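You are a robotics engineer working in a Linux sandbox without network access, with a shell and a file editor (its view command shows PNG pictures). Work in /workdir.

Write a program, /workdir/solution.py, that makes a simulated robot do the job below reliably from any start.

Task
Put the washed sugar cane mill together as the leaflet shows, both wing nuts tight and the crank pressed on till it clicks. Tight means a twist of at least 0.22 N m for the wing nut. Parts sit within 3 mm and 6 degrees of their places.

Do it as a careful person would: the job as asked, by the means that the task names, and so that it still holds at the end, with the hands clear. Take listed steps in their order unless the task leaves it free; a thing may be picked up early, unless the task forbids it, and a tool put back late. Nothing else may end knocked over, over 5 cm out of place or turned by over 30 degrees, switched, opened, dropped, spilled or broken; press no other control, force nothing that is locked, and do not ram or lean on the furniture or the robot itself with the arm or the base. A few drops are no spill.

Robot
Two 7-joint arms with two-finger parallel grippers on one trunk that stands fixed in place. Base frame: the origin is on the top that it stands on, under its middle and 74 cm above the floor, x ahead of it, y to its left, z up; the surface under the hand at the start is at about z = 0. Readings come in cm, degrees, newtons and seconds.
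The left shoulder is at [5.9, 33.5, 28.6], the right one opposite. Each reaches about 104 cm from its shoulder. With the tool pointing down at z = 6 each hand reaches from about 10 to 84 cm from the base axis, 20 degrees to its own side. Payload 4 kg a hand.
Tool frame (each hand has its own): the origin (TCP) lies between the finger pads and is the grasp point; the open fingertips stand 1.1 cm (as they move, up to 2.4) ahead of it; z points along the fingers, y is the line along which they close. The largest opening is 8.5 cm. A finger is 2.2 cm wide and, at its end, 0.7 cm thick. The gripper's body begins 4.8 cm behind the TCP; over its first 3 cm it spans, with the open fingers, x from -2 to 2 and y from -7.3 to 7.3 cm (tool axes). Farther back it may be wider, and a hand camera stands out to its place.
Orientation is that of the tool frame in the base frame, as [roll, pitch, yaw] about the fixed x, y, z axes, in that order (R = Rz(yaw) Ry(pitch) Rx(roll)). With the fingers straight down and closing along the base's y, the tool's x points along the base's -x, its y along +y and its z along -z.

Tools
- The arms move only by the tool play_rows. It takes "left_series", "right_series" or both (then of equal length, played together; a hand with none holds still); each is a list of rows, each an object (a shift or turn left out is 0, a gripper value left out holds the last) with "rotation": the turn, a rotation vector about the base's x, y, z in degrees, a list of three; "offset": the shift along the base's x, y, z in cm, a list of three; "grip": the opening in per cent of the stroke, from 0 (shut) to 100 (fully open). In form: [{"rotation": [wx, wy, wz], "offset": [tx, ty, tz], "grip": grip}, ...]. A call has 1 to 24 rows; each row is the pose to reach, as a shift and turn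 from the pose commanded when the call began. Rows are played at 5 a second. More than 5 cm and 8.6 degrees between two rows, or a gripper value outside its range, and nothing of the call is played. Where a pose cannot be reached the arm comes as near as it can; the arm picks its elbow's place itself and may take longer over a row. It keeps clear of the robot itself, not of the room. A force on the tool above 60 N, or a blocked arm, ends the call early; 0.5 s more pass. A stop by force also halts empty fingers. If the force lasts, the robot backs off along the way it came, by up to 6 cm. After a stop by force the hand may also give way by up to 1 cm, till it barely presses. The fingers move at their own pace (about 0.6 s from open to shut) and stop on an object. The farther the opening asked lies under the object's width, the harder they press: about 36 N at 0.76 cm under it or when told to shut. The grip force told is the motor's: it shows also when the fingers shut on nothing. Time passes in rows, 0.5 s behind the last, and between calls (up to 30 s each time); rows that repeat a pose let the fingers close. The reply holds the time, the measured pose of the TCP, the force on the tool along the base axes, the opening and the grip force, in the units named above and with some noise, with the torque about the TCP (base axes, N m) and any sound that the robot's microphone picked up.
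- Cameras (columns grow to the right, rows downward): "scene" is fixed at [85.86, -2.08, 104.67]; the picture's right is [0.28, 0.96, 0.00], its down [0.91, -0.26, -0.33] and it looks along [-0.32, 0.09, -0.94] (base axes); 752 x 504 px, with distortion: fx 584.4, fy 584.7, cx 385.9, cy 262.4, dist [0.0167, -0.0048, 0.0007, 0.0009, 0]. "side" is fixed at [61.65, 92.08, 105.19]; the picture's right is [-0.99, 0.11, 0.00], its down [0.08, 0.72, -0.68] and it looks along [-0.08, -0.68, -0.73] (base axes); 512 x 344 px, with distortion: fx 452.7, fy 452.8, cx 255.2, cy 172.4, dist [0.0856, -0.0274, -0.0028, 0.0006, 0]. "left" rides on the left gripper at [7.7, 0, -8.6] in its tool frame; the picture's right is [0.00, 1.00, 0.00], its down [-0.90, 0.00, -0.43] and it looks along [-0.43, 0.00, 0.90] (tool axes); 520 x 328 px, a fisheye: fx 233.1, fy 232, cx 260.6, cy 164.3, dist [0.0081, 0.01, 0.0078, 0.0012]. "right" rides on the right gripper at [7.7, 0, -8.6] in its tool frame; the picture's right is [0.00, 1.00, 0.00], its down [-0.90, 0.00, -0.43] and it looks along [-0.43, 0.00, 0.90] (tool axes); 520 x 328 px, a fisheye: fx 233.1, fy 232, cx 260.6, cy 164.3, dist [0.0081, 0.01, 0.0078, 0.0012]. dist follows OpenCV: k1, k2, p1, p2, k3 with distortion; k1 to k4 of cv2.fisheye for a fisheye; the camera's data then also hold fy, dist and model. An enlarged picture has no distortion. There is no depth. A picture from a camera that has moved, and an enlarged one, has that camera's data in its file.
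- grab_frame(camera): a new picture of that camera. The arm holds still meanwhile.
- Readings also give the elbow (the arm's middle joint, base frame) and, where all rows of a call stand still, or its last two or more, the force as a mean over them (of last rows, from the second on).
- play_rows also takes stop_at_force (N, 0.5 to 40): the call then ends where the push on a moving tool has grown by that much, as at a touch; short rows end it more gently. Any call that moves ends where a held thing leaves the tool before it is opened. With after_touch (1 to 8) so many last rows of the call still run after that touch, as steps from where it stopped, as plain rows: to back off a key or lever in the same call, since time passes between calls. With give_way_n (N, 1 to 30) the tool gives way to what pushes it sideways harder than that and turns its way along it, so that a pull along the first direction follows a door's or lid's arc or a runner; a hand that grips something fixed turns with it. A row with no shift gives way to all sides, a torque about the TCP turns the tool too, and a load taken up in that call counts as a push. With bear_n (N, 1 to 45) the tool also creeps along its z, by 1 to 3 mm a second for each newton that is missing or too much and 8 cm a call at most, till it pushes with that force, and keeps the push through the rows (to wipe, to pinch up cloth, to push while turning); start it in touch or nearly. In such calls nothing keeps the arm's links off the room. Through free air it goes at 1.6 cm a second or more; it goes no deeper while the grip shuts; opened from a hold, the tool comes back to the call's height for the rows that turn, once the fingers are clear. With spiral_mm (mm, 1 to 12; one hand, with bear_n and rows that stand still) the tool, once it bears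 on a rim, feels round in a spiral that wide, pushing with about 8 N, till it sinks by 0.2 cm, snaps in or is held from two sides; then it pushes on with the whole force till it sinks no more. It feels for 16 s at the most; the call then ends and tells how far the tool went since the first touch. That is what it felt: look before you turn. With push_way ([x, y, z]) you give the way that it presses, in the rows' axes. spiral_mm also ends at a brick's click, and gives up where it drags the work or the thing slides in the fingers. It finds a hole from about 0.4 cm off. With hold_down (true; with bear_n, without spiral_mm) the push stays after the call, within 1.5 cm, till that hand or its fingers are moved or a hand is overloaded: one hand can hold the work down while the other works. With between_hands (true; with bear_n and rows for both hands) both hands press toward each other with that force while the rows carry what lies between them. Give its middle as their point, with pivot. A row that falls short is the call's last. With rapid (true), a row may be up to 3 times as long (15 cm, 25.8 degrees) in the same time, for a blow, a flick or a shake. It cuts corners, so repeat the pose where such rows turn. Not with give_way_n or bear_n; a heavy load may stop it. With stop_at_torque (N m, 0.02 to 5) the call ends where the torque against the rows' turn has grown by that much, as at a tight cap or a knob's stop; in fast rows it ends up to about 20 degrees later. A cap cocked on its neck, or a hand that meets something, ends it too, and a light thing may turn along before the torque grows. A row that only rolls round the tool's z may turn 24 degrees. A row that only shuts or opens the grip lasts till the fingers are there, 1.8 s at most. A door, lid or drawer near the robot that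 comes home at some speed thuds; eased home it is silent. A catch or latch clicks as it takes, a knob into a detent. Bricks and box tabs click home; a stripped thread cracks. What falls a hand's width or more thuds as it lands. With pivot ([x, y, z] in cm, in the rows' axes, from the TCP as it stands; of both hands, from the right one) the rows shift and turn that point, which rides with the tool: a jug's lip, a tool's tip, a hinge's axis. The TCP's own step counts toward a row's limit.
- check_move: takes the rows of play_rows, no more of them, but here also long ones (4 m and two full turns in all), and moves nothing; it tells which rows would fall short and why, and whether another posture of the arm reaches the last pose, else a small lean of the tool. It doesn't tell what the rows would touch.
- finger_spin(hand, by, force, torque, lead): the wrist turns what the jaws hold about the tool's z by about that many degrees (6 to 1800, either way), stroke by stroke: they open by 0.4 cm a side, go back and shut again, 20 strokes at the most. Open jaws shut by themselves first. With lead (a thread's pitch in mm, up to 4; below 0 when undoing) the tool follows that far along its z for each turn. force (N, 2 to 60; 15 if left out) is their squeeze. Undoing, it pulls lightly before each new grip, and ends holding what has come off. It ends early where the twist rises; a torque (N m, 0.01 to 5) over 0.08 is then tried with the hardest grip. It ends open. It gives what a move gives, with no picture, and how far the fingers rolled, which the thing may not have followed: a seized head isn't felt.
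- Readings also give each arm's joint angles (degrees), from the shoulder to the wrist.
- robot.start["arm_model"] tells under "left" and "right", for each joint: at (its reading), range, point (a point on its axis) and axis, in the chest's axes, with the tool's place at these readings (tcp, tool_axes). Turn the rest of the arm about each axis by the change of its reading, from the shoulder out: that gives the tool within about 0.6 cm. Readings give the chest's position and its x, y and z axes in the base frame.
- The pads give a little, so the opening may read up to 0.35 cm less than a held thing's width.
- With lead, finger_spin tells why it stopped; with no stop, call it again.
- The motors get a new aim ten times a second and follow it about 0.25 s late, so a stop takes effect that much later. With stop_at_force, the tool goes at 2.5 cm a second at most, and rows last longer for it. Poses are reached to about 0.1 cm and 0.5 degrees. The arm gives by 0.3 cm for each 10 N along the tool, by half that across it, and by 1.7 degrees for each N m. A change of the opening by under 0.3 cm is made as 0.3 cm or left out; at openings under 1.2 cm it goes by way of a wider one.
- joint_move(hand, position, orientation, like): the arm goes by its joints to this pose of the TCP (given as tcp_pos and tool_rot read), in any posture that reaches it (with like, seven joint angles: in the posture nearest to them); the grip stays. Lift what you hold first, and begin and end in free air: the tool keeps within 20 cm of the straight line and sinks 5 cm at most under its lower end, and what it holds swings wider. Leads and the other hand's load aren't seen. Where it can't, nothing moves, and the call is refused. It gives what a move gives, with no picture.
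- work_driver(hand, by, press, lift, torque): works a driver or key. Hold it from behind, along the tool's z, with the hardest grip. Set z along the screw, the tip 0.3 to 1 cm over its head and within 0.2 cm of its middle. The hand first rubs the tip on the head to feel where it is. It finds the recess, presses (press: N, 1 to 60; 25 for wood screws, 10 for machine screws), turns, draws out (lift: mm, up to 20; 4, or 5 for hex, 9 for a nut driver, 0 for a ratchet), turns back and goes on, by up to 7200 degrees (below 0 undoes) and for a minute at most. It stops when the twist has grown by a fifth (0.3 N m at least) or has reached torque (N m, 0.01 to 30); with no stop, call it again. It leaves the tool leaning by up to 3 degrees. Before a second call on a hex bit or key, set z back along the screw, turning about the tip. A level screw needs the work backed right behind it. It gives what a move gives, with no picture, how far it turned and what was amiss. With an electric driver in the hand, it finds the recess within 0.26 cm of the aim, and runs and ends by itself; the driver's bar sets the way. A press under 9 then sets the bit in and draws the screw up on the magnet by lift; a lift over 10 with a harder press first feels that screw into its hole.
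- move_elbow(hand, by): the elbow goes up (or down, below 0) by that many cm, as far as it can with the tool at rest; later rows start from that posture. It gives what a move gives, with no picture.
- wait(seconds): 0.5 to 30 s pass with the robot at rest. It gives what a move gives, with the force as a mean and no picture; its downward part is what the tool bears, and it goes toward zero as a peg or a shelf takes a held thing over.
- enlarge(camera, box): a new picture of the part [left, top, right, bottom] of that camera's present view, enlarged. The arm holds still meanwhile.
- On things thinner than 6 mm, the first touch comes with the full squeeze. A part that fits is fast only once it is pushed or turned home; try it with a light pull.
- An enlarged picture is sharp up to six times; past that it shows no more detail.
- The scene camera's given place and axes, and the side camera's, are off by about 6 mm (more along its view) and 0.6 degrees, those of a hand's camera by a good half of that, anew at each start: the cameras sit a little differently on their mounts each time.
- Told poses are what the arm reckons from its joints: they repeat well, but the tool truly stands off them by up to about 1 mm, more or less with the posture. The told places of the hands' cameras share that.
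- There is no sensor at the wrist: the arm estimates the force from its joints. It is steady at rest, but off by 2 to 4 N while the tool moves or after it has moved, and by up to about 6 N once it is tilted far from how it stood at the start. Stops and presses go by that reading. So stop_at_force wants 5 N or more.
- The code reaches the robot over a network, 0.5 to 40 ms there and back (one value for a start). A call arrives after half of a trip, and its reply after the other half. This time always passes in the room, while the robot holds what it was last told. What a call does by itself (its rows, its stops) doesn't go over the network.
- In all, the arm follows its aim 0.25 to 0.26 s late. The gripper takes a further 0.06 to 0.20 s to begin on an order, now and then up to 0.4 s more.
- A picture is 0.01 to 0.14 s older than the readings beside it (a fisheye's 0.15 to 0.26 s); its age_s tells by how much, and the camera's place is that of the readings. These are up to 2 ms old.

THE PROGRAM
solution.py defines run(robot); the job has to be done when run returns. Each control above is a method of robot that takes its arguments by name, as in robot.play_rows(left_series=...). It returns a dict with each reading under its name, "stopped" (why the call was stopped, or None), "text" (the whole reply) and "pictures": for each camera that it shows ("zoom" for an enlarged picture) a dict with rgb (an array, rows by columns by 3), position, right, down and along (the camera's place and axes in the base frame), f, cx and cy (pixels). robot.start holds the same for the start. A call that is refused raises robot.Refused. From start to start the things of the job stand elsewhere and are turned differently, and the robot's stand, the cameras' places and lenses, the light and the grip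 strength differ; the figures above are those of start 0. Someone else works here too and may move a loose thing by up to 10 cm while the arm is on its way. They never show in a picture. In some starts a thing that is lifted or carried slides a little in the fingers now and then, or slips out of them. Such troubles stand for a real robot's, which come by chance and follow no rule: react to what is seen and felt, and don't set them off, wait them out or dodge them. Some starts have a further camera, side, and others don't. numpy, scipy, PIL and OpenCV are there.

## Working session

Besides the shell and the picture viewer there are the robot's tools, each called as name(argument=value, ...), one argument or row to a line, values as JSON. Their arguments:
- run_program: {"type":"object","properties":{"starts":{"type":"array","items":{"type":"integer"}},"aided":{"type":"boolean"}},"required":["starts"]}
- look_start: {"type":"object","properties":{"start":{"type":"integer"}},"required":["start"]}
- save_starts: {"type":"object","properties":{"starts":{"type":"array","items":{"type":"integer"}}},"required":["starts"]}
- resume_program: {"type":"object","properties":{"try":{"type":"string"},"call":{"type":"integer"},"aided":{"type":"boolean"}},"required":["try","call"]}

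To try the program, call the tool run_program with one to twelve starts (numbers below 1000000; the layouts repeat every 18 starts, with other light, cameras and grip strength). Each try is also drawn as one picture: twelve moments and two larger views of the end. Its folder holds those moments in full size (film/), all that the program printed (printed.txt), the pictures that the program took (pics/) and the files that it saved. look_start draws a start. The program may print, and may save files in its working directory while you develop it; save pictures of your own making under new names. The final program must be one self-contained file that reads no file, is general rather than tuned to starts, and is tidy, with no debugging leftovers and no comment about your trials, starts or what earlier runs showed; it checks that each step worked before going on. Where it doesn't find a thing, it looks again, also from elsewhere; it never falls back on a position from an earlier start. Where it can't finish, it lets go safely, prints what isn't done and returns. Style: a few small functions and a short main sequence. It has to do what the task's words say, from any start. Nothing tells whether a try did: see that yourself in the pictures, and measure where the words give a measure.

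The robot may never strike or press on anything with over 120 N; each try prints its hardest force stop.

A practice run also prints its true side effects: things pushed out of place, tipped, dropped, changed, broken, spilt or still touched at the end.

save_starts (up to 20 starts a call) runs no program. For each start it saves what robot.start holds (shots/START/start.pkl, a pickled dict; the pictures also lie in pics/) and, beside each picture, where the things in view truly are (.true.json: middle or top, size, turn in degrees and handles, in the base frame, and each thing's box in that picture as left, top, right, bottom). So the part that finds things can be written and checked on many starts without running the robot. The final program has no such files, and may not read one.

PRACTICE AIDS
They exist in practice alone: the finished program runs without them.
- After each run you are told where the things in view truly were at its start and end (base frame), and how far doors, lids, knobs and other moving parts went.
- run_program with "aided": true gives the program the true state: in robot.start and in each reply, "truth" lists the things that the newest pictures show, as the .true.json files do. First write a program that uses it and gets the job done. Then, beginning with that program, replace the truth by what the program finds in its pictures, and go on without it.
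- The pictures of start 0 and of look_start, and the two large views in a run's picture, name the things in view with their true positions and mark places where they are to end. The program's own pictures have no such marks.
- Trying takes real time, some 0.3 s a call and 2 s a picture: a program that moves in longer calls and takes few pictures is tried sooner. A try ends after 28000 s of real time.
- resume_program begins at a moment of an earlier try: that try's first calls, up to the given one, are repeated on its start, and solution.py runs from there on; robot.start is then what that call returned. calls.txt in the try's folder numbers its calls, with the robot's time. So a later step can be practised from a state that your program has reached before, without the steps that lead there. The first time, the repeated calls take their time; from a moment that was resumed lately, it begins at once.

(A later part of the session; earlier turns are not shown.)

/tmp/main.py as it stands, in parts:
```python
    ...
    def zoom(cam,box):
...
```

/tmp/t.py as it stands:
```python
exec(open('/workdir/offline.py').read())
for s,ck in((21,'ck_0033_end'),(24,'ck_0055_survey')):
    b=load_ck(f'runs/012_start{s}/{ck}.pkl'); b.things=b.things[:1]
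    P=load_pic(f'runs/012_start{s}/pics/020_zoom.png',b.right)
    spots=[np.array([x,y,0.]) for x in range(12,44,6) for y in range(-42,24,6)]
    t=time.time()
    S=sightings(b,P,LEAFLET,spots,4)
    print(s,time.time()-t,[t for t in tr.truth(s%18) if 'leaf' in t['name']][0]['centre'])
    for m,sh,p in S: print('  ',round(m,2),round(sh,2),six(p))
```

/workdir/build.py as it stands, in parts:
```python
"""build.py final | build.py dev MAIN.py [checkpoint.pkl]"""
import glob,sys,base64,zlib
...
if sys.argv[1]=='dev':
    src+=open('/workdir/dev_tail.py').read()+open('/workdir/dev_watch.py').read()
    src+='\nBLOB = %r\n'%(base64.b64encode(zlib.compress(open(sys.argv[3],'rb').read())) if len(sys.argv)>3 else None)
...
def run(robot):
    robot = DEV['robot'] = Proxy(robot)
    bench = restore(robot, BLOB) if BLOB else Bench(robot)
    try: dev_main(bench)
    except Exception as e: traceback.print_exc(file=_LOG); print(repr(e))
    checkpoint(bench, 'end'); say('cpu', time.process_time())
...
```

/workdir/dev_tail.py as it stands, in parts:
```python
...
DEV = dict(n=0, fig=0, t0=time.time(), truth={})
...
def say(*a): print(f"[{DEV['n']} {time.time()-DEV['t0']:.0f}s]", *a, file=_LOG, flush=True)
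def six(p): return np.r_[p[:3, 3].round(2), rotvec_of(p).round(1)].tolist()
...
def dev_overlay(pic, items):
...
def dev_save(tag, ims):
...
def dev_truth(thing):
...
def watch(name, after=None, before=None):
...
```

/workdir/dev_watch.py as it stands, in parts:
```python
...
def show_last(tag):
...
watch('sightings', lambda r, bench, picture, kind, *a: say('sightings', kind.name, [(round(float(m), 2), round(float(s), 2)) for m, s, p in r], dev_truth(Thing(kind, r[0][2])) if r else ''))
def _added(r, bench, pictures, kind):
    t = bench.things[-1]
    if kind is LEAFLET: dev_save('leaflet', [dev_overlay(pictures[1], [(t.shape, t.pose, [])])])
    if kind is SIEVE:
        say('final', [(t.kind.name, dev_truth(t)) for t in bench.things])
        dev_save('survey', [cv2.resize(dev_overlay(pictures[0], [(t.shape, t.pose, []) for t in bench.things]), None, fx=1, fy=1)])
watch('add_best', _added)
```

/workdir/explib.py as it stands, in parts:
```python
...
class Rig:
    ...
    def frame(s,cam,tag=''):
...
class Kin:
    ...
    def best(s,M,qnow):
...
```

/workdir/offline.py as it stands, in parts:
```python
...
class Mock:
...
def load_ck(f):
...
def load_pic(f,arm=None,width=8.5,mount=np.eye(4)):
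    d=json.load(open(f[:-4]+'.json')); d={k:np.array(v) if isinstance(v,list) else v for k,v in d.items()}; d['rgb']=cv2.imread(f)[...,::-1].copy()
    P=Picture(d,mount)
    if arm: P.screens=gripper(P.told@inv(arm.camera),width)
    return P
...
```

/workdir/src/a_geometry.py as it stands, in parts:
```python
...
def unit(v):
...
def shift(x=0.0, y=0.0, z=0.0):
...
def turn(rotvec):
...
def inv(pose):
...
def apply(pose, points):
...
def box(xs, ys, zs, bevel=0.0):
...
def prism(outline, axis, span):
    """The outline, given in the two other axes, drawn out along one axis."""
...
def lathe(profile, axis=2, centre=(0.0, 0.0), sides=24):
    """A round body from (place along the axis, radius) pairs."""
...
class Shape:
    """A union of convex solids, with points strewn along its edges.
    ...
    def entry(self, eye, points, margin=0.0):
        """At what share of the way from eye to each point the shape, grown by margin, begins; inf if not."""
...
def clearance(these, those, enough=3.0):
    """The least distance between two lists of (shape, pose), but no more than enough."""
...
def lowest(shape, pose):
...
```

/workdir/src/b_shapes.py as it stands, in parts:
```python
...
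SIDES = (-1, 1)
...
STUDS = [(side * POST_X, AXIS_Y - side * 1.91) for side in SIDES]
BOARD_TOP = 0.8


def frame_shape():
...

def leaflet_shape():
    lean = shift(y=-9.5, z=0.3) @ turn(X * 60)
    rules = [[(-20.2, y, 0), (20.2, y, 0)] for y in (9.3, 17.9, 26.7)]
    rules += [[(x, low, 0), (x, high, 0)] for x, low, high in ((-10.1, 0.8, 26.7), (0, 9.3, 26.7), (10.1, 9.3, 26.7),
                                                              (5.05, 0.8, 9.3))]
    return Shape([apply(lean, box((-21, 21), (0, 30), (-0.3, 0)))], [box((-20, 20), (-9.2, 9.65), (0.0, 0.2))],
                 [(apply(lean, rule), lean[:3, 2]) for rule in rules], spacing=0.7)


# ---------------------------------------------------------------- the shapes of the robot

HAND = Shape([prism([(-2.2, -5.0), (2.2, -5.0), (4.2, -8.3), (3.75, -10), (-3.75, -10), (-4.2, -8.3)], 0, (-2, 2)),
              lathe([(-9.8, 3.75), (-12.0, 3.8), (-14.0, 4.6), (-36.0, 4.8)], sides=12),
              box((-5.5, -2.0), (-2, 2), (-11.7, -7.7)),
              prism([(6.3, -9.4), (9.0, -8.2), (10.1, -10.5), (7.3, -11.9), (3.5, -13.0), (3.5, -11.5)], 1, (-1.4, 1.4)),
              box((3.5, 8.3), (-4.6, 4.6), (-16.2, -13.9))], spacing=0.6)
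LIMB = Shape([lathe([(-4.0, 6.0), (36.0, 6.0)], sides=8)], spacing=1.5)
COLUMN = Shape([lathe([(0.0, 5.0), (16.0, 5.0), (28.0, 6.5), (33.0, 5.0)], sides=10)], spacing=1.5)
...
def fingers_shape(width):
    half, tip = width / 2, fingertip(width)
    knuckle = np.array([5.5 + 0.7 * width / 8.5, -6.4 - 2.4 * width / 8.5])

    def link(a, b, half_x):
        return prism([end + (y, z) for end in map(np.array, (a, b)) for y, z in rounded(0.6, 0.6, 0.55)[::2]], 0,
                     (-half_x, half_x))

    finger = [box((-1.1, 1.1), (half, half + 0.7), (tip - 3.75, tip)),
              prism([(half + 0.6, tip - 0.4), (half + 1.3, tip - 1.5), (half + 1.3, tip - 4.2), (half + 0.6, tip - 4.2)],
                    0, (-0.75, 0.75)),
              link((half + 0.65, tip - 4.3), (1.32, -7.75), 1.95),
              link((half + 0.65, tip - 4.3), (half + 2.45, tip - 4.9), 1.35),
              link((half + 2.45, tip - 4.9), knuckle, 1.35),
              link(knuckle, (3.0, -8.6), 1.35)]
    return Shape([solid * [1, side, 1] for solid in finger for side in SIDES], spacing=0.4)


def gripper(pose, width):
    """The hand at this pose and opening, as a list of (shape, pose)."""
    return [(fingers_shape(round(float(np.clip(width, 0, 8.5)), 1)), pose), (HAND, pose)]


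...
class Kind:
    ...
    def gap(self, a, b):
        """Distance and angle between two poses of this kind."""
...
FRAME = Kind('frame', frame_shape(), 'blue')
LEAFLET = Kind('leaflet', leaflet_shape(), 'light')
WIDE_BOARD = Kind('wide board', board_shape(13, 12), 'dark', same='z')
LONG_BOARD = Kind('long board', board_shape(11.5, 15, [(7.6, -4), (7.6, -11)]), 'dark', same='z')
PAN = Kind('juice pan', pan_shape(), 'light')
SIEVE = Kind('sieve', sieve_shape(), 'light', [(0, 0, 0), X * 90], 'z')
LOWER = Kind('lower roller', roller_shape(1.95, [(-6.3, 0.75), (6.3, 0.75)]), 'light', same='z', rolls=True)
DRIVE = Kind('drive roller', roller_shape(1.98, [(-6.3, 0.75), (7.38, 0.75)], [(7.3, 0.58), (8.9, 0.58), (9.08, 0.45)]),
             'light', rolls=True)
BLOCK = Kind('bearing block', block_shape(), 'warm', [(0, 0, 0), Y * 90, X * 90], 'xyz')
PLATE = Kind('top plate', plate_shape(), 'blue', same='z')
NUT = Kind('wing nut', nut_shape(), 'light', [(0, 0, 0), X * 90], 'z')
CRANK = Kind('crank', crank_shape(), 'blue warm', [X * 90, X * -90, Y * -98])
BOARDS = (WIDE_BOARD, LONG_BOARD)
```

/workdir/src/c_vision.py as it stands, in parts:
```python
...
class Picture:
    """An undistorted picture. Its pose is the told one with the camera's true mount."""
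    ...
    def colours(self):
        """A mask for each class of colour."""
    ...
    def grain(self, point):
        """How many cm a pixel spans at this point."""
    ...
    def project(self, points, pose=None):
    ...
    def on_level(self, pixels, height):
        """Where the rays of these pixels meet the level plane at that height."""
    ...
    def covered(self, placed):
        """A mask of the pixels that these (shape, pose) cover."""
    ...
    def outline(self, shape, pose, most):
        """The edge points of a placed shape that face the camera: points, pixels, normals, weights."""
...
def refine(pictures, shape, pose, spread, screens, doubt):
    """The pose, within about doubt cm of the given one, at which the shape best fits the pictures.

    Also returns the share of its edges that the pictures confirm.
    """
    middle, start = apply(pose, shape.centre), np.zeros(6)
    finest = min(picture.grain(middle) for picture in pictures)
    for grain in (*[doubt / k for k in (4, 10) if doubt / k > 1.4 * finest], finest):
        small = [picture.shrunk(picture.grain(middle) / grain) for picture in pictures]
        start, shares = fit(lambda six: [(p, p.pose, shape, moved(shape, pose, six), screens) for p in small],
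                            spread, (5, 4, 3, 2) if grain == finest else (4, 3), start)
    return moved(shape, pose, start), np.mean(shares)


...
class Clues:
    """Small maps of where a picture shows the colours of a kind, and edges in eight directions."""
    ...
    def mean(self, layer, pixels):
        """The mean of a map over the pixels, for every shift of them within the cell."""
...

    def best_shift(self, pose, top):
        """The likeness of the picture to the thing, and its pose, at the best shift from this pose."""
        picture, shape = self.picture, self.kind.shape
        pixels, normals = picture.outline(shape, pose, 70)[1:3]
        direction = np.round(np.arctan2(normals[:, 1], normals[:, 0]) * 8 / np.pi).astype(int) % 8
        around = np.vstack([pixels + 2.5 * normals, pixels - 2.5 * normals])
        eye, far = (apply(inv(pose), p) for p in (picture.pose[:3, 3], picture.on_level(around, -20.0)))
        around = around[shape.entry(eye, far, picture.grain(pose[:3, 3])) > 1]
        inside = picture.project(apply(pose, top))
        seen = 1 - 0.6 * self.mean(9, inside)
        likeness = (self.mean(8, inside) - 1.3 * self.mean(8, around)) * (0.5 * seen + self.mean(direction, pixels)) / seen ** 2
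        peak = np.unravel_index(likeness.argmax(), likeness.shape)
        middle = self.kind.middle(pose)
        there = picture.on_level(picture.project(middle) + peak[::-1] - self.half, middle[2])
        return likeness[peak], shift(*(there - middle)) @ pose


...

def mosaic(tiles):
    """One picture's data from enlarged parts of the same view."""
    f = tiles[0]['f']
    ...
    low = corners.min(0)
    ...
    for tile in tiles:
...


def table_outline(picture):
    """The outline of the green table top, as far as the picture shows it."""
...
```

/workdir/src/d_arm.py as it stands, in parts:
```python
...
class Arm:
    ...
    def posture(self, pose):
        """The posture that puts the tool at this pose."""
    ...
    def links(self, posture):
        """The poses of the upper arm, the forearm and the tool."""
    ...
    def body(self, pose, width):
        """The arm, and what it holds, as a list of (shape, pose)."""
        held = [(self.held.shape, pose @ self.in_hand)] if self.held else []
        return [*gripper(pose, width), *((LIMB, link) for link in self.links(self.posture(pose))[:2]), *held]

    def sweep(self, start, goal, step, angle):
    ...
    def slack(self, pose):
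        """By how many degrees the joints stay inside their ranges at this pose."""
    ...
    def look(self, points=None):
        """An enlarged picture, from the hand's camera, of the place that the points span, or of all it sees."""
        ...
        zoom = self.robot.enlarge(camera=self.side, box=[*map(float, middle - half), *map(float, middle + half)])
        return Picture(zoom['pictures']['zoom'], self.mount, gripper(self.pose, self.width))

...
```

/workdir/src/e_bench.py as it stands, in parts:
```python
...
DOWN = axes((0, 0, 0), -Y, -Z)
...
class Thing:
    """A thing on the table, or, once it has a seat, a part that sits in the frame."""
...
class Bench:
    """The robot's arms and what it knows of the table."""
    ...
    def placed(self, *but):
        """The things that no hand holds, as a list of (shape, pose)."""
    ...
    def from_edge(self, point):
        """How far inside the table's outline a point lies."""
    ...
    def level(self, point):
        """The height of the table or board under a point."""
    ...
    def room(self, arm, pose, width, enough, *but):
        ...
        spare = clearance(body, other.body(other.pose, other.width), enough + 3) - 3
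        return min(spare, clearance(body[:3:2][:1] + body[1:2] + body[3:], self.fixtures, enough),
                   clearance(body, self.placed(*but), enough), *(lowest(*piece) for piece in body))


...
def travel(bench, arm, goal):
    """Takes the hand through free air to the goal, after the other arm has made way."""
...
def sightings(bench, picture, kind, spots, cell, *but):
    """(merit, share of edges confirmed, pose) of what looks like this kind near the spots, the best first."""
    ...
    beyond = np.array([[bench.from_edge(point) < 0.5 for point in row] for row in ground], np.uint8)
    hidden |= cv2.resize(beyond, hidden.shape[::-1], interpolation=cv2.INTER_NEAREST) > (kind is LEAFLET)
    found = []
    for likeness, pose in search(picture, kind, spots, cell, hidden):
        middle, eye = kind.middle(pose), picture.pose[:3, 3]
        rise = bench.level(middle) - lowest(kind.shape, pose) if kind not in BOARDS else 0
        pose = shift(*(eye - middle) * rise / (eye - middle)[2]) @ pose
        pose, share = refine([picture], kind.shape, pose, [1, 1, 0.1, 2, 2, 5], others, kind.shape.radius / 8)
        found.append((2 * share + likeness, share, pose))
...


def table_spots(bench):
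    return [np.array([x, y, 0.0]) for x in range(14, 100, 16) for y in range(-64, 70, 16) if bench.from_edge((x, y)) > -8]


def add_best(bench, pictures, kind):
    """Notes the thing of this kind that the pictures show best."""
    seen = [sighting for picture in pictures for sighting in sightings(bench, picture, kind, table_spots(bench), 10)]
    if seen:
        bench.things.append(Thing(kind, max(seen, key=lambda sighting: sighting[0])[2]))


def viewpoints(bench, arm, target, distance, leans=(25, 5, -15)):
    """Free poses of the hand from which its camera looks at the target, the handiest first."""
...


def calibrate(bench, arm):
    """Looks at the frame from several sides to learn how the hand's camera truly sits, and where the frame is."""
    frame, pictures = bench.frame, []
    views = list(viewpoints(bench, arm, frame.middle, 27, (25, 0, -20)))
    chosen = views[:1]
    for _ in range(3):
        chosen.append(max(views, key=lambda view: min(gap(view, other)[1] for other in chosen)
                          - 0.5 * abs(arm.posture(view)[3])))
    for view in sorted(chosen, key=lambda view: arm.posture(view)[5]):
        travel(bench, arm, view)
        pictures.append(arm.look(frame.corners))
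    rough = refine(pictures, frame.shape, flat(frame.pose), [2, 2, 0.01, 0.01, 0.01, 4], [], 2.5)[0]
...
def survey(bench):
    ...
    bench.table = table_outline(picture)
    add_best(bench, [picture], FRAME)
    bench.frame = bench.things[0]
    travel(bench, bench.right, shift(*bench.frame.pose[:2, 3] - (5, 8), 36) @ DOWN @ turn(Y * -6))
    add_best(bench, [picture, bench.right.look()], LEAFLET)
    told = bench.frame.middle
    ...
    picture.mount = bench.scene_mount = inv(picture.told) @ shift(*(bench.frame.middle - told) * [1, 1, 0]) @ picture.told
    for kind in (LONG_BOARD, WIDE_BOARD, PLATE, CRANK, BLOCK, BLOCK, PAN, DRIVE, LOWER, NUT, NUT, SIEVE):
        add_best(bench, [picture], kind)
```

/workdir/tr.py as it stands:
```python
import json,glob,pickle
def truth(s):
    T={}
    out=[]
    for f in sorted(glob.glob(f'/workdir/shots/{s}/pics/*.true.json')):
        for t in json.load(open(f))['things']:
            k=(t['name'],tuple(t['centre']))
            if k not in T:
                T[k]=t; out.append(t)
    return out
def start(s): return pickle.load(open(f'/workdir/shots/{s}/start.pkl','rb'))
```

```bash
cd /workdir && python3 - <<'E'
p='src/c_vision.py'; s=open(p).read()
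s=s.replace("(5, 4, 3, 2) if grain == finest else (4, 3), start)","(5, 4, 3, 2), start)")
open(p,'w').write(s)
p='src/e_bench.py'; s=open(p).read()
s=s.replace("""        rise = bench.level(middle) - lowest(kind.shape, pose) if kind not in BOARDS else 0
""","""        rise, wobble = (bench.level(middle), 2) if kind in PARTS else (0, 0.01)
""")
s=s.replace("[1, 1, 0.1, 2, 2, 5], others","[1, 1, 0.05 * wobble, wobble, wobble, 5], others")
s=s.replace('''def table_spots(bench):
    return [np.array([x, y, 0.0]) for x in range(14, 100, 16) for y in range(-64, 70, 16) if bench.from_edge((x, y)) > -8]


def add_best(bench, pictures, kind):
    """Notes the thing of this kind that the pictures show best."""
    seen = [sighting for picture in pictures for sighting in sightings(bench, picture, kind, table_spots(bench), 10)]
    if seen:
        bench.things.append(Thing(kind, max(seen, key=lambda sighting: sighting[0])[2]))
''','''def table_spots(bench, step, around=(45, 0), reach=75):
    """Points on the table, step apart, within reach of a place."""
    offsets = np.arange(-(reach // step), reach // step + 1) * step
    spots = [np.array([around[0] + x, around[1] + y, 0.0]) for x in offsets for y in offsets]
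    return [spot for spot in spots if bench.from_edge(spot) > -step / 2]


def add_best(bench, picture, kind, step=16, *area):
    """Notes the thing of this kind that the picture shows best."""
    seen = sightings(bench, picture, kind, table_spots(bench, step, *area), 0.63 * step)
    bench.things += [Thing(kind, pose) for _, _, pose in seen[:1]]
''')
s=s.replace("add_best(bench, [picture], FRAME)","add_best(bench, picture, FRAME)").replace("add_best(bench, [picture], kind)","add_best(bench, picture, kind)")
s=s.replace("add_best(bench, [picture, bench.right.look()], LEAFLET)","add_best(bench, bench.right.look(), LEAFLET, 6, bench.frame.middle / 4, 42)")
s=s.replace('''    views = list(viewpoints(bench, arm, frame.middle, 27, (25, 0, -20)))
    chosen = views[:1]
    for _ in range(3):
        chosen.append(max(views, key=lambda view: min(gap(view, other)[1] for other in chosen)
                          - 0.5 * abs(arm.posture(view)[3])))
    for view in sorted(chosen, key=lambda view: arm.posture(view)[5]):
        travel(bench, arm, view)
''','''    for roll, leans in ((-110, (25, 5)), (-50, (-25, -10, 5)), (50, (-25, -10, 5)), (110, (25, 5))):
        travel(bench, arm, next(viewpoints(bench, arm, frame.middle, 27, leans, roll)))
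''')
a=s.index("def viewpoints"); b=s.index("def calibrate")
s=s[:a]+'''def viewpoints(bench, arm, target, distance, leans, roll):
    """Free poses of the hand from which its camera looks at the target; those with an early lean and the
    wrist near that roll come first."""
    poses = []
    for (rank, lean), yaw in itertools.product(enumerate(leans), range(0, 360, 15)):
        tool = turn(Z * yaw) @ DOWN @ turn(Y * lean)
        pose = shift(*target - apply(tool @ arm.camera, [0, -0.15 * distance, distance])) @ tool
        if arm.slack(pose) > 6:
            poses.append((35 * rank + abs(arm.posture(pose)[5] - roll), pose))
    return (pose for _, pose in sorted(poses, key=lambda pair: pair[0])
            if clearance(arm.body(pose, 8.5), bench.placed(), 3) >= 3
            and clearance(gripper(pose, 8.5), bench.fixtures, 3) >= 3)


'''+s[b:]
open(p,'w').write(s)
p='src/b_shapes.py'; s=open(p).read()
s+="PARTS = (PLATE, CRANK, BLOCK, BLOCK, PAN, DRIVE, LOWER, NUT, NUT, SIEVE)\n"
open(p,'w').write(s)
p='src/e_bench.py'; s=open(p).read()
s=s.replace("(LONG_BOARD, WIDE_BOARD, PLATE, CRANK, BLOCK, BLOCK, PAN, DRIVE, LOWER, NUT, NUT, SIEVE)","(*BOARDS, *PARTS)")
open(p,'w').write(s)
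p='src/b_shapes.py'; s=open(p).read()
s=s.replace("BOARDS = (WIDE_BOARD, LONG_BOARD)","BOARDS = (LONG_BOARD, WIDE_BOARD)")
open(p,'w').write(s)
p='dev_watch.py'; s=open(p).read()
s=s.replace("def _added(r, bench, pictures, kind):","def _added(r, bench, picture, kind, *a):").replace("pictures[1]","picture").replace("pictures[0]","picture")
open(p,'w').write(s)
p='build.py'; s=open(p).read()
s=s.replace("print(repr(e))","print(repr(e)); 'last' in DEV and say(show_last('crash'))")
open(p,'w').write(s)
E
python3 /tmp/t.py; python3 build.py dev /tmp/m.py
```

```text
21 1.171905279159546 [29.9, -30.0, 13.3]
   1.3 0.28 [27.9, -29.69, 0.0, -0.0, 0.0, 134.4]
   1.09 0.22 [33.69, -21.93, -0.0, 0.0, 0.0, 129.2]
   1.05 0.16 [13.69, -17.56, 0.0, 0.0, 0.0, -169.2]
   1.0 0.13 [3.75, -17.07, -0.0, 0.0, 0.0, -159.5]
   0.94 0.13 [22.91, -16.42, 0.0, -0.0, -0.0, 177.8]
24 1.2581560611724854 [21.0, -21.6, 13.3]
   1.4 0.32 [17.92, -20.5, 0.0, -0.0, 0.0, 132.4]
   1.33 0.28 [8.67, -6.55, -0.0, 0.0, -0.0, -177.4]
   1.22 0.29 [24.16, -12.2, -0.0, 0.0, -0.0, 126.8]
   1.15 0.25 [6.76, -4.3, 0.0, -0.0, -0.0, 154.2]
   1.07 0.21 [19.26, -13.41, -0.0, -0.0, 0.0, 158.6]
1087 lines
```

run_program(
  starts=[21,4],
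  aided=true,
)

```text
start 21: the program ran to its end; ended at 43 s after 33 calls; force stops 0; side effects: none; picture: runs/013_start21/film.png
truly, at the start (base frame, cm): blue mill frame middle [46.4, -4.6, 7.6], turned 164.0 degrees; juice pan middle [78.6, -33.8, 1.6], turned -177.0 degrees; sieve plate middle [67.8, -12.4, 2.9], turned 135.0 degrees; grooved lower roller middle [23.2, 15.4, 2.8], turned -124.0 degrees; fluted drive roller middle [18.2, 9.6, 2.8], turned -122.0 degrees; brass bearing block middle [71.7, -17.7, 2.4], turned 87.0 degrees; brass bearing block middle [64.5, -14.1, 2.4], turned 83.0 degrees; blue top plate middle [54.7, -26.0, 1.6], turned -148.0 degrees; wing nut middle [23.4, 27.1, 1.6], turned -125.0 degrees; wing nut middle [23.3, 32.2, 1.9], turned 149.0 degrees; mill crank middle [31.9, 23.7, 2.1], turned -121.0 degrees; long dark parts board middle [24.2, 18.9, 0.8], turned 149.0 degrees; cane mill leaflet middle [29.9, -30.0, 13.3], turned 131.0 degrees
truly, at the end (base frame, cm): blue mill frame middle [46.4, -4.6, 7.6], turned 164.0 degrees; juice pan middle [78.6, -33.8, 1.6], turned -177.0 degrees; sieve plate middle [67.8, -12.4, 2.9], turned 135.0 degrees; grooved lower roller middle [23.2, 15.4, 2.8], turned -124.0 degrees; fluted drive roller middle [18.2, 9.6, 2.8], turned -122.0 degrees; brass bearing block middle [71.7, -17.7, 2.4], turned 87.0 degrees; brass bearing block middle [64.5, -14.1, 2.4], turned 83.0 degrees; blue top plate middle [54.7, -26.0, 1.6], turned -148.0 degrees; wing nut middle [23.4, 27.1, 1.6], turned -125.0 degrees; wing nut middle [23.3, 32.2, 1.9], turned 149.0 degrees; mill crank middle [31.9, 23.7, 2.1], turned -121.0 degrees; long dark parts board middle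 [24.2, 18.9, 0.8], turned 149.0 degrees; cane mill leaflet middle [29.9, -30.0, 13.3], turned 131.0 degrees; wide dark parts board middle [66.4, -21.6, 0.9], turned 135.0 degrees
Trouble('the frame is not where it seemed to be')

start 4: the program ran to its end; ended at 26 s after 17 calls; force stops 0; side effects: none; picture: runs/013_start4/film.png
truly, at the start (base frame, cm): blue mill frame middle [52.2, -6.7, 7.6], turned 102.0 degrees; juice pan middle [50.5, -40.3, 1.9], turned 90.0 degrees; sieve plate middle [58.0, -27.0, 2.9], turned 90.0 degrees; grooved lower roller middle [47.5, 25.5, 2.8], turned 179.0 degrees; fluted drive roller middle [40.0, 26.9, 2.8], turned -180.0 degrees; brass bearing block middle [54.3, -46.8, 1.6], turned 79.0 degrees; brass bearing block middle [52.3, -24.7, 2.4], turned 112.0 degrees; blue top plate middle [38.8, -28.2, 1.6], turned 137.0 degrees; wing nut middle [55.3, 31.5, 1.6], turned -87.0 degrees; wing nut middle [56.9, 41.3, 0.8], turned 154.0 degrees; mill crank middle [59.1, 22.3, 2.1], turned 180.0 degrees; long dark parts board middle [51.0, 26.5, 0.8], turned 90.0 degrees; wide dark parts board middle [50.5, -32.5, 0.9], turned 90.0 degrees; cane mill leaflet middle [19.2, -6.0, 13.3], turned 91.0 degrees
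truly, at the end (base frame, cm): blue mill frame middle [52.2, -6.7, 7.6], turned 102.0 degrees; juice pan middle [50.5, -40.3, 1.9], turned 90.0 degrees; sieve plate middle [58.0, -27.0, 2.9], turned 90.0 degrees; grooved lower roller middle [47.5, 25.5, 2.8], turned 179.0 degrees; fluted drive roller middle [40.0, 26.9, 2.8], turned -180.0 degrees; brass bearing block middle [54.3, -46.8, 1.6], turned 79.0 degrees; brass bearing block middle [52.3, -24.7, 2.4], turned 112.0 degrees; blue top plate middle [38.8, -28.2, 1.6], turned 137.0 degrees; wing nut middle [55.3, 31.5, 1.6], turned -87.0 degrees; wing nut middle [56.9, 41.3, 0.8], turned 154.0 degrees; mill crank middle [59.1, 22.3, 2.1], turned 180.0 degrees; wide dark parts board middle [50.5, -32.5, 0.9], turned 90.0 degrees; cane mill leaflet middle [19.2, -6.0, 13.3], turned 91.0 degrees
StopIteration()
```

```bash
cd /workdir && for s in 21 4; do grep -v final runs/013_start$s/log.txt | cut -c1-200; done
```

```text
[13 17s] sightings frame [(2.01, 0.54), (1.39, 0.31), (1.03, 0.16), (0.87, 0.11), (0.82, 0.11)] err [0.29, -0.37, -0.15] yaw 164.1/164.0 tilt 0.0/0 (call 13)
[17 22s] sightings leaflet [(1.77, 0.52), (1.06, 0.22), (1.05, 0.16), (1.05, 0.19), (1.02, 0.19)] err [-0.34, 0.12, -0.16] yaw 130.7/131.0 tilt 0.0/0 (call 17)
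Traceback (most recent call last):
  File "solution.py", line 1084, in run
    try: dev_main(bench)
         ~~~~~~~~^^^^^^^
  File "solution.py", line 1077, in dev_main
    survey(bench)
    ~~~~~~^^^^^^^
  File "solution.py", line 960, in survey
    calibrate(bench, arm)
    ~~~~~~~~~^^^^^^^^^^^^
  File "solution.py", line 1046, in g
    r = f(*a, **k)
  File "solution.py", line 1046, in g
    r = f(*a, **k)
  File "solution.py", line 942, in calibrate
    raise Trouble('the frame is not where it seemed to be')
<run_path>.Trouble: the frame is not where it seemed to be
[33 34s] [0.0, 0.77, 0.58, 0.76]
[33 34s] CHECKPOINT end
[33 34s] cpu 4.979225926
[13 17s] sightings frame [(2.58, 0.79), (1.83, 0.42), (1.22, 0.28), (0.95, 0.15), (0.79, 0.09)] err [0.6, -0.67, -0.15] yaw 101.9/102.0 tilt 0.0/0 (call 13)
[17 23s] sightings leaflet [(1.54, 0.42), (1.44, 0.39), (1.42, 0.38), (1.29, 0.31), (1.27, 0.32)] err [-0.18, -11.64, -0.16] yaw 90.3/91.0 tilt 0.0/0 (call 17)
Traceback (most recent call last):
  File "solution.py", line 1084, in run
    try: dev_main(bench)
         ~~~~~~~~^^^^^^^
  File "solution.py", line 1077, in dev_main
    survey(bench)
    ~~~~~~^^^^^^^
  File "solution.py", line 960, in survey
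    calibrate(bench, arm)
    ~~~~~~~~~^^^^^^^^^^^^
  File "solution.py", line 1046, in g
    r = f(*a, **k)
  File "solution.py", line 1046, in g
    r = f(*a, **k)
  File "solution.py", line 932, in calibrate
    travel(bench, arm, next(viewpoints(bench, arm, frame.middle, 27, leans, roll)))
                       ~~~~^^^^^^^^^^^^^^^^^^^^^^^^^^^^^^^^^^^^^^^^^^^^^^^^^^^^^^^
StopIteration
[17 23s] [0.32]
[17 23s] CHECKPOINT end
[17 23s] cpu 5.067880939
```

```bash
cd /workdir && python3 mont.py /tmp/a.png 2 1 runs/013_start*/d*leaflet.jpg
```

```text
(no output)
```

View /tmp/a.png

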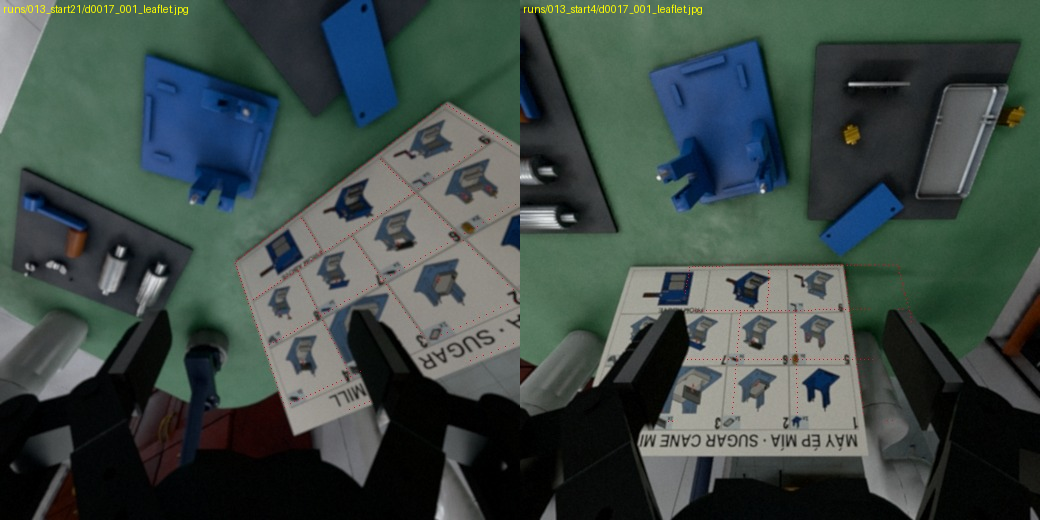

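```bash
cd /workdir && python3 - <<'E'
p='src/b_shapes.py'; s=open(p).read()
s=s.replace('''HAND = Shape([prism([(-2.2, -5.0), (2.2, -5.0), (4.2, -8.3), (3.75, -10), (-3.75, -10), (-4.2, -8.3)], 0, (-2, 2)),
              lathe(''','''WRIST = Shape([lathe(''')
s=s.replace('''sides=12),
              box((-5.5, -2.0), (-2, 2), (-11.7, -7.7)),
              prism([(6.3, -9.4), (9.0, -8.2), (10.1, -10.5), (7.3, -11.9), (3.5, -13.0), (3.5, -11.5)], 1, (-1.4, 1.4)),
              box((3.5''','''sides=12),
               box((-5.5, -2.0), (-2, 2), (-11.7, -7.7)),
               prism([(6.3, -9.4), (9.0, -8.2), (10.1, -10.5), (7.3, -11.9), (3.5, -13.0), (3.5, -11.5)], 1, (-1.4, 1.4)),
               box((3.5''')
s=s.replace("LIMB = Shape([lathe([(-4.0, 6.0), (36.0, 6.0)], sides=8)], spacing=1.5)","LIMB = Shape([lathe([(14.0, 5.5), (42.0, 5.5)], sides=8)], spacing=1.5)")
s=s.replace('''    return Shape([solid * [1, side, 1] for solid in finger for side in SIDES], spacing=0.4)''','''    palm = prism([(-2.2, -5.0), (2.2, -5.0), (4.2, -8.3), (3.75, -10), (-3.75, -10), (-4.2, -8.3)], 0, (-2, 2))
    return Shape([*(solid * [1, side, 1] for solid in finger for side in SIDES), palm], spacing=0.4)''')
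s=s.replace('''    """The hand at this pose and opening, as a list of (shape, pose)."""
    return [(fingers_shape(round(float(np.clip(width, 0, 8.5)), 1)), pose), (HAND, pose)]''','''    """The fingers and the wrist at this pose and opening, as a list of (shape, pose)."""
    return [(fingers_shape(round(float(np.clip(width, 0, 8.5)), 1)), pose), (WRIST, pose)]''')
open(p,'w').write(s)
p='src/d_arm.py'; s=open(p).read()
s=s.replace("gripper(self.pose, self.width))","gripper(self.pose, self.width)[:1])")
s=s.replace('''        """The arm, and what it holds, as a list of (shape, pose)."""
        held = [(self.held.shape, pose @ self.in_hand)] if self.held else []
        return [*gripper(pose, width), *((LIMB, link) for link in self.links(self.posture(pose))[:2]), *held]
''','''        """The two limbs, the hand and what it holds, as a list of (shape, pose)."""
        upper, fore, _ = self.links(self.posture(pose))
        held = [(self.held.shape, pose @ self.in_hand)] if self.held else []
        return [(LIMB, upper), (LIMB, fore @ shift(z=-8)), *gripper(pose, width), *held]
''')
open(p,'w').write(s)
p='src/e_bench.py'; s=open(p).read()
s=s.replace("clearance(body[:3:2][:1] + body[1:2] + body[3:], self.fixtures, enough)","clearance(body[1:], self.fixtures, enough)")
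a=s.index("    found = []\n    for likeness"); b=s.index("def table_spots")
s=s[:a]+'''    clues, found = Clues(picture, kind, np.mean(spots, 0), cell, hidden), []
    for pose, top in clues.search(spots):
        middle, eye = kind.middle(pose), picture.pose[:3, 3]
        rise, wobble = (bench.level(middle), 2) if kind in PARTS else (0, 0.01)
        pose = shift(*(eye - middle) * rise / (eye - middle)[2]) @ pose
        pose, share = refine([picture], kind.shape, pose, [1, 1, 0.05 * wobble, wobble, wobble, 5], others,
                             kind.shape.radius / 8)
        found.append((2 * share + clues.likeness(pose, top)[clues.half, clues.half], share, pose))
    return sorted(found, key=lambda sighting: -sighting[0])


'''+s[b:]
open(p,'w').write(s)
p='src/c_vision.py'; s=open(p).read()
a=s.index("    def best_shift"); b=s.index("def mosaic")
s=s[:a]+'''    def likeness(self, pose, top):
        """How like the thing the picture is, for every shift from this pose within the cell."""
        picture, shape = self.picture, self.kind.shape
        pixels, normals = picture.outline(shape, pose, 70)[1:3]
        direction = np.round(np.arctan2(normals[:, 1], normals[:, 0]) * 8 / np.pi).astype(int) % 8
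        around = np.vstack([pixels + 2.5 * normals, pixels - 2.5 * normals])
        eye, far = (apply(inv(pose), p) for p in (picture.pose[:3, 3], picture.on_level(around, -20.0)))
        around = around[shape.entry(eye, far, picture.grain(pose[:3, 3])) > 1]
        inside = picture.project(apply(pose, top))
        seen = 1 - 0.6 * self.mean(9, inside)
        filled = self.mean(8, inside) - 1.3 * self.mean(8, around)
        return filled * (0.5 * seen + self.mean(direction, pixels)) / seen ** 2

    def best_shift(self, pose, top):
        likeness, middle = self.likeness(pose, top), self.kind.middle(pose)
        peak = np.unravel_index(likeness.argmax(), likeness.shape)
        there = self.picture.on_level(self.picture.project(middle) + peak[::-1] - self.half, middle[2])
        return likeness[peak], shift(*(there - middle)) @ pose, top

    def search(self, spots):
        """The likeliest rough poses of the thing at rest near the spots, each with points on its top."""
        kind, best = self.kind, []
        spots = [spot for spot in spots if self.mean(8, self.picture.project([spot])).sum() > 0.1 * min(self.half, 15) ** 2]
        hits = [self.best_shift(shift(*spot) @ turn(Z * yaw) @ rest, top)
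                for spot in spots for rest, top in zip(kind.rests, kind.tops) for yaw in range(0, 360, 8)]
        for likeness, pose, top in sorted(hits, key=lambda hit: -hit[0])[:200]:
            new = all(np.any(np.array(kind.gap(pose, other)) > (0.2 * kind.shape.radius, 15)) for other, _ in best)
            if new and likeness > 0.15 and len(best) < 6:
                best.append((pose, top))
        return best


'''+s[b:]
open(p,'w').write(s)
p='offline.py'; s=open(p).read()
s=s.replace("inv(arm.camera),width)","inv(arm.camera),width)[:1]")
open(p,'w').write(s)
E
cat > /tmp/t.py <<'E'
exec(open('/workdir/offline.py').read())
for d,s in(('012',21),('012',24),('013',4)):
    b=load_ck(sorted(glob.glob(f'runs/{d}_start{s}/ck*'))[0]); b.things=b.things[:1]
    P=load_pic(f'runs/{d}_start{s}/pics/020_zoom.png',b.right)
    t=time.time()
    S=sightings(b,P,LEAFLET,table_spots(b,6,b.frame.middle/4,42),6*.63)
    print(s,time.time()-t,[t for t in tr.truth(s%18) if 'leaf' in t['name']][0]['centre'])
    for m,sh,p in S: print('  ',round(m,2),round(sh,2),six(p))
E
python3 /tmp/t.py
```

```text
21 1.5181241035461426 [29.9, -30.0, 13.3]
   1.74 0.52 [29.64, -29.83, 0.0, 0.0, 0.0, 130.7]
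   1.04 0.2 [27.81, -28.62, 0.0, -0.0, -0.0, 140.0]
   1.0 0.2 [29.21, -22.77, 0.0, -0.0, -0.0, 161.6]
   0.94 0.16 [20.73, -14.33, -0.0, 0.0, -0.0, 167.2]
   0.93 0.17 [21.27, -17.54, 0.0, 0.0, -0.0, -178.0]
   0.89 0.13 [16.0, -16.83, 0.0, -0.0, 0.0, -177.6]
24 1.8664932250976562 [21.0, -21.6, 13.3]
   1.35 0.42 [18.12, -18.63, 0.0, -0.0, -0.0, 126.2]
   1.26 0.29 [-6.87, -6.42, -0.0, 0.0, -0.0, -174.1]
   1.25 0.33 [-0.13, -6.89, -0.0, -0.0, -0.0, -177.6]
   1.23 0.25 [7.32, -4.89, -0.0, -0.0, -0.0, 175.8]
   1.13 0.25 [6.25, -4.56, -0.0, -0.0, -0.0, 155.6]
   1.04 0.25 [13.43, -5.85, -0.0, 0.0, -0.0, 177.7]
4 2.0915215015411377 [19.2, -6.0, 13.3]
   1.5 0.42 [19.1, -17.64, 0.0, -0.0, -0.0, 90.3]
   1.42 0.39 [20.01, -6.39, 0.0, 0.0, -0.0, 87.1]
   1.24 0.31 [7.03, -22.97, 0.0, 0.0, 0.0, 13.1]
   1.03 0.23 [15.68, -9.23, 0.0, -0.0, -0.0, 117.3]
   1.03 0.22 [22.96, -5.32, 0.0, 0.0, -0.0, 108.6]
   0.98 0.23 [12.28, -24.46, 0.0, 0.0, -0.0, 25.5]
```

```bash
cd /workdir && python3 - <<'E'
p='src/e_bench.py'; s=open(p).read()
s=s.replace("> (kind is LEAFLET)","> 0")
open(p,'w').write(s)
E
cat > /tmp/t.py <<'E'
exec(open('/workdir/offline.py').read())
lean = shift(y=-9.5, z=0.3) @ turn(X * 60)
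def plain(P):
    green=cv2.medianBlur(P.colours['green'].astype(np.uint8),7)>0
    light=cv2.morphologyEx((P.colours['light']>.5).astype(np.uint8),cv2.MORPH_CLOSE,np.ones((9,9)))>0
    rgb=np.where(green[...,None],np.uint8([60,110,70]),np.where(light[...,None],np.uint8([170,170,170]),np.uint8([100,100,100])))
    return Picture({**P.data,'rgb':rgb},P.mount,P.screens)
for variant in (0,1):
  if variant: LEAFLET.shape=Shape([apply(lean, box((-21, 21), (0, 30), (-0.3, 0)))], [box((-20, 20), (-9.2, 9.65), (0.0, 0.2))],spacing=0.7)
  for d,s in(('012',21),('012',24),('013',4)):
    b=load_ck(sorted(glob.glob(f'runs/{d}_start{s}/ck*'))[0]); b.things=b.things[:1]
    P=load_pic(f'runs/{d}_start{s}/pics/020_zoom.png',b.right)
    t=time.time()
    S=sightings(b,plain(P) if variant else P,LEAFLET,table_spots(b,6,b.frame.middle/4,42),6*.63)
    print(s,time.time()-t,[t for t in tr.truth(s%18) if 'leaf' in t['name']][0]['centre'])
    for m,sh,p in S[:3]: print('  ',round(m,2),round(sh,2),six(p))
E
python3 /tmp/t.py
```

```text
21 1.5160822868347168 [29.9, -30.0, 13.3]
   0.86 0.21 [37.85, -16.3, -0.0, 0.0, 0.0, 131.4]
   0.8 0.18 [46.6, -32.27, -0.0, -0.0, 0.0, 117.1]
   0.79 0.2 [41.11, -26.43, 0.0, -0.0, 0.0, 133.8]
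24 2.048288106918335 [21.0, -21.6, 13.3]
   1.19 0.31 [22.88, -11.06, 0.0, -0.0, -0.0, 128.1]
   1.03 0.27 [8.33, -4.8, -0.0, 0.0, -0.0, 152.4]
   0.97 0.26 [10.38, -6.46, -0.0, 0.0, -0.0, -177.5]
4 2.3164305686950684 [19.2, -6.0, 13.3]
   1.46 0.42 [19.1, -17.64, 0.0, -0.0, -0.0, 90.3]
   1.43 0.42 [19.54, -6.55, 0.0, -0.0, 0.0, 89.1]
   1.21 0.33 [28.88, -11.11, 0.0, 0.0, -0.0, 90.4]
21 1.6541728973388672 [29.9, -30.0, 13.3]
   1.84 0.62 [29.42, 24.88, -0.0, -0.0, -0.0, 59.6]
   1.73 0.55 [27.24, 21.16, 0.0, -0.0, 0.0, 59.7]
   1.71 0.56 [27.66, 22.57, -0.0, 0.0, 0.0, -120.4]
24 1.9500722885131836 [21.0, -21.6, 13.3]
   1.74 0.58 [33.54, 21.97, 0.0, 0.0, -0.0, 41.0]
   1.01 0.31 [27.66, 17.29, -0.0, 0.0, -0.0, -139.1]
   0.89 0.2 [25.75, 4.32, 0.0, -0.0, -0.0, 77.0]
4 2.322080612182617 [19.2, -6.0, 13.3]
   2.37 0.76 [19.21, -6.78, -0.0, 0.0, -0.0, 90.3]
   2.37 0.76 [19.22, -6.77, 0.0, 0.0, 0.0, 90.4]
   1.61 0.51 [19.24, -16.22, -0.0, 0.0, -0.0, 89.8]
```

```bash
cd /workdir && python3 - <<'E'
p='src/b_shapes.py'; s=open(p).read()
a=s.index("def leaflet_shape"); b=s.index("# ---------------------------------------------------------------- the shapes of the robot")
s=s[:a]+'''def leaflet_shape():
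    return Shape([apply(CARD, box((-21, 21), (0, 30), (-0.3, 0))), box((-20, 20), (-9.2, 9.65), (0.0, 0.2))], spacing=0.7)


'''+s[b:]
s=s.replace("BOARD_TOP = 0.8\n","BOARD_TOP = 0.8\nCARD = shift(y=-9.5, z=0.3) @ turn(X * 60)\n")
open(p,'w').write(s)
p='src/e_bench.py'; s=open(p).read()
s=s.replace("    add_best(bench, bench.right.look(), LEAFLET, 6, bench.frame.middle / 4, 42)\n","    add_leaflet(bench, [picture, bench.right.look()])\n")
s=s.replace('''def viewpoints(''','''def add_leaflet(bench, pictures):
    """Notes the leaflet: a light card that faces the frame, with the green table before and beside it."""
    card = apply(CARD, [(x, y, 0) for x in np.linspace(-20, 20, 11) for y in (1, 4, 9, 15, 22, 28)])
    around = np.vstack([[(x, -11, 0) for x in np.linspace(-20, 20, 11)],
                        apply(CARD, [(22.5 * side, y, 0) for side in SIDES for y in (1, 3, 5, 8, 11, 14)])])
    points, weights = np.vstack([card, around]), np.r_[np.ones(len(card)), np.full(len(around), -2.0)]
    spots, best = np.array(table_spots(bench, 1.5, bench.frame.middle / 4, 40)), (-np.inf, None)
    votes = [np.pad((p.colours['light'] - p.colours['green']) * (1 - p.covered(p.screens)), 1) for p in pictures]
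    for rotation in (turn(Z * yaw) for yaw in range(0, 360, 3)):
        facing = spots[unit(spots - bench.frame.middle) @ rotation[:3, 1] > 0.3]
        scores = np.zeros(len(facing))
        for picture, vote in zip(pictures, votes):
            pixels = np.clip(picture.project(facing[:, None] + apply(rotation, points)) + 1, 0, picture.size + 1).astype(int)
            scores += vote[pixels[..., 1], pixels[..., 0]] @ weights
        if len(facing) and scores.max() > best[0]:
            best = scores.max(), shift(*facing[scores.argmax()]) @ rotation
    bench.things.append(Thing(LEAFLET, best[1]))


def viewpoints(''')
open(p,'w').write(s)
p='dev_watch.py'; s=open(p).read()
s=s.replace("    if kind is LEAFLET: dev_save('leaflet', [dev_overlay(picture, [(t.shape, t.pose, [])])])\n","")
s+="watch('add_leaflet', lambda r, bench, p: say('leaflet', dev_truth(bench.things[-1])))\n"
open(p,'w').write(s)
E
cat > /tmp/t.py <<'E'
exec(open('/workdir/offline.py').read())
def data(f): return load_pic(f).data
for d,s in(('012',21),('012',24),('013',4)):
    b=load_ck(sorted(glob.glob(f'runs/{d}_start{s}/ck*'))[0]); b.things=b.things[:1]
    P=load_pic(f'runs/{d}_start{s}/pics/020_zoom.png',b.right)
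    S=Picture(mosaic([data(f) for f in sorted(glob.glob(f'runs/{d}_start{s}/pics/*zoom.png'))[:9]]),np.eye(4),b.fixtures)
    t=time.time(); add_leaflet(b,[S,P])
    T=[t for t in tr.truth(s%18) if 'leaf' in t['name']][0]
    print(s,time.time()-t,T['centre'],T['yaw'],six(b.things[-1].pose))
for s in range(18,36):
    L=pickle.load(open(glob.glob(f'runs/00[89]_start{s}/log.pkl')[0],'rb')); b=Bench(Mock(s)); TT={t['name']:t for t in tr.truth(s%18)}
    S=Picture(mosaic(L[1:10]),np.eye(4),b.fixtures); b.table=table_outline(S); b.frame=Thing(FRAME,shift(*TT['blue mill frame']['centre'][:2]))
    P=Picture(L[13],np.eye(4)); P.screens=gripper(P.told@inv(b.right.camera),8.5)[:1]
    add_leaflet(b,[S,P]); T=TT['cane mill leaflet']; q=six(b.things[-1].pose)
    print(s,np.round(np.array(q[:2])-T['centre'][:2],1),round(q[5]-T['yaw']),end='; ')
E
python3 /tmp/t.py
```

```text
21 0.6688981056213379 [29.9, -30.0, 13.3] 131.0 [31.19, -29.72, 0.0, 0.0, 0.0, 126.0]
24 0.8714408874511719 [21.0, -21.6, 13.3] 128.0 [20.43, -22.07, 0.0, 0.0, 0.0, 129.0]
4 1.01603102684021 [19.2, -6.0, 13.3] 91.0 [19.2, -6.34, 0.0, 0.0, 0.0, 90.0]
18 [-0.2  1. ] -5; 19 [-0.6 -0.4] -3; 20 [ 0.4 -0. ] 0; 21 [2.7 0.4] -11; 22 [-1.6 -0.2] 2; 23 [ 0.3 -0.3] -1; 24 [-0.6 -0.5] 1; 25 [0.3 2.1] 0; 26 [-1.  -1.2] 0; 27 [ 1.2 -0.2] 1; 28 [-0.8  0.1] -1; 29 [ 1.2 -0.2] 1; 30 [1.  0.2] 0; 31 [ 0.2 -0.5] 0; 32 [0.9 0.6] -1; 33 [ 0.1 -0.6] -1; 34 [-0.9 -1.4] 4; 35 [-0.3 -0.8] 1; 
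```

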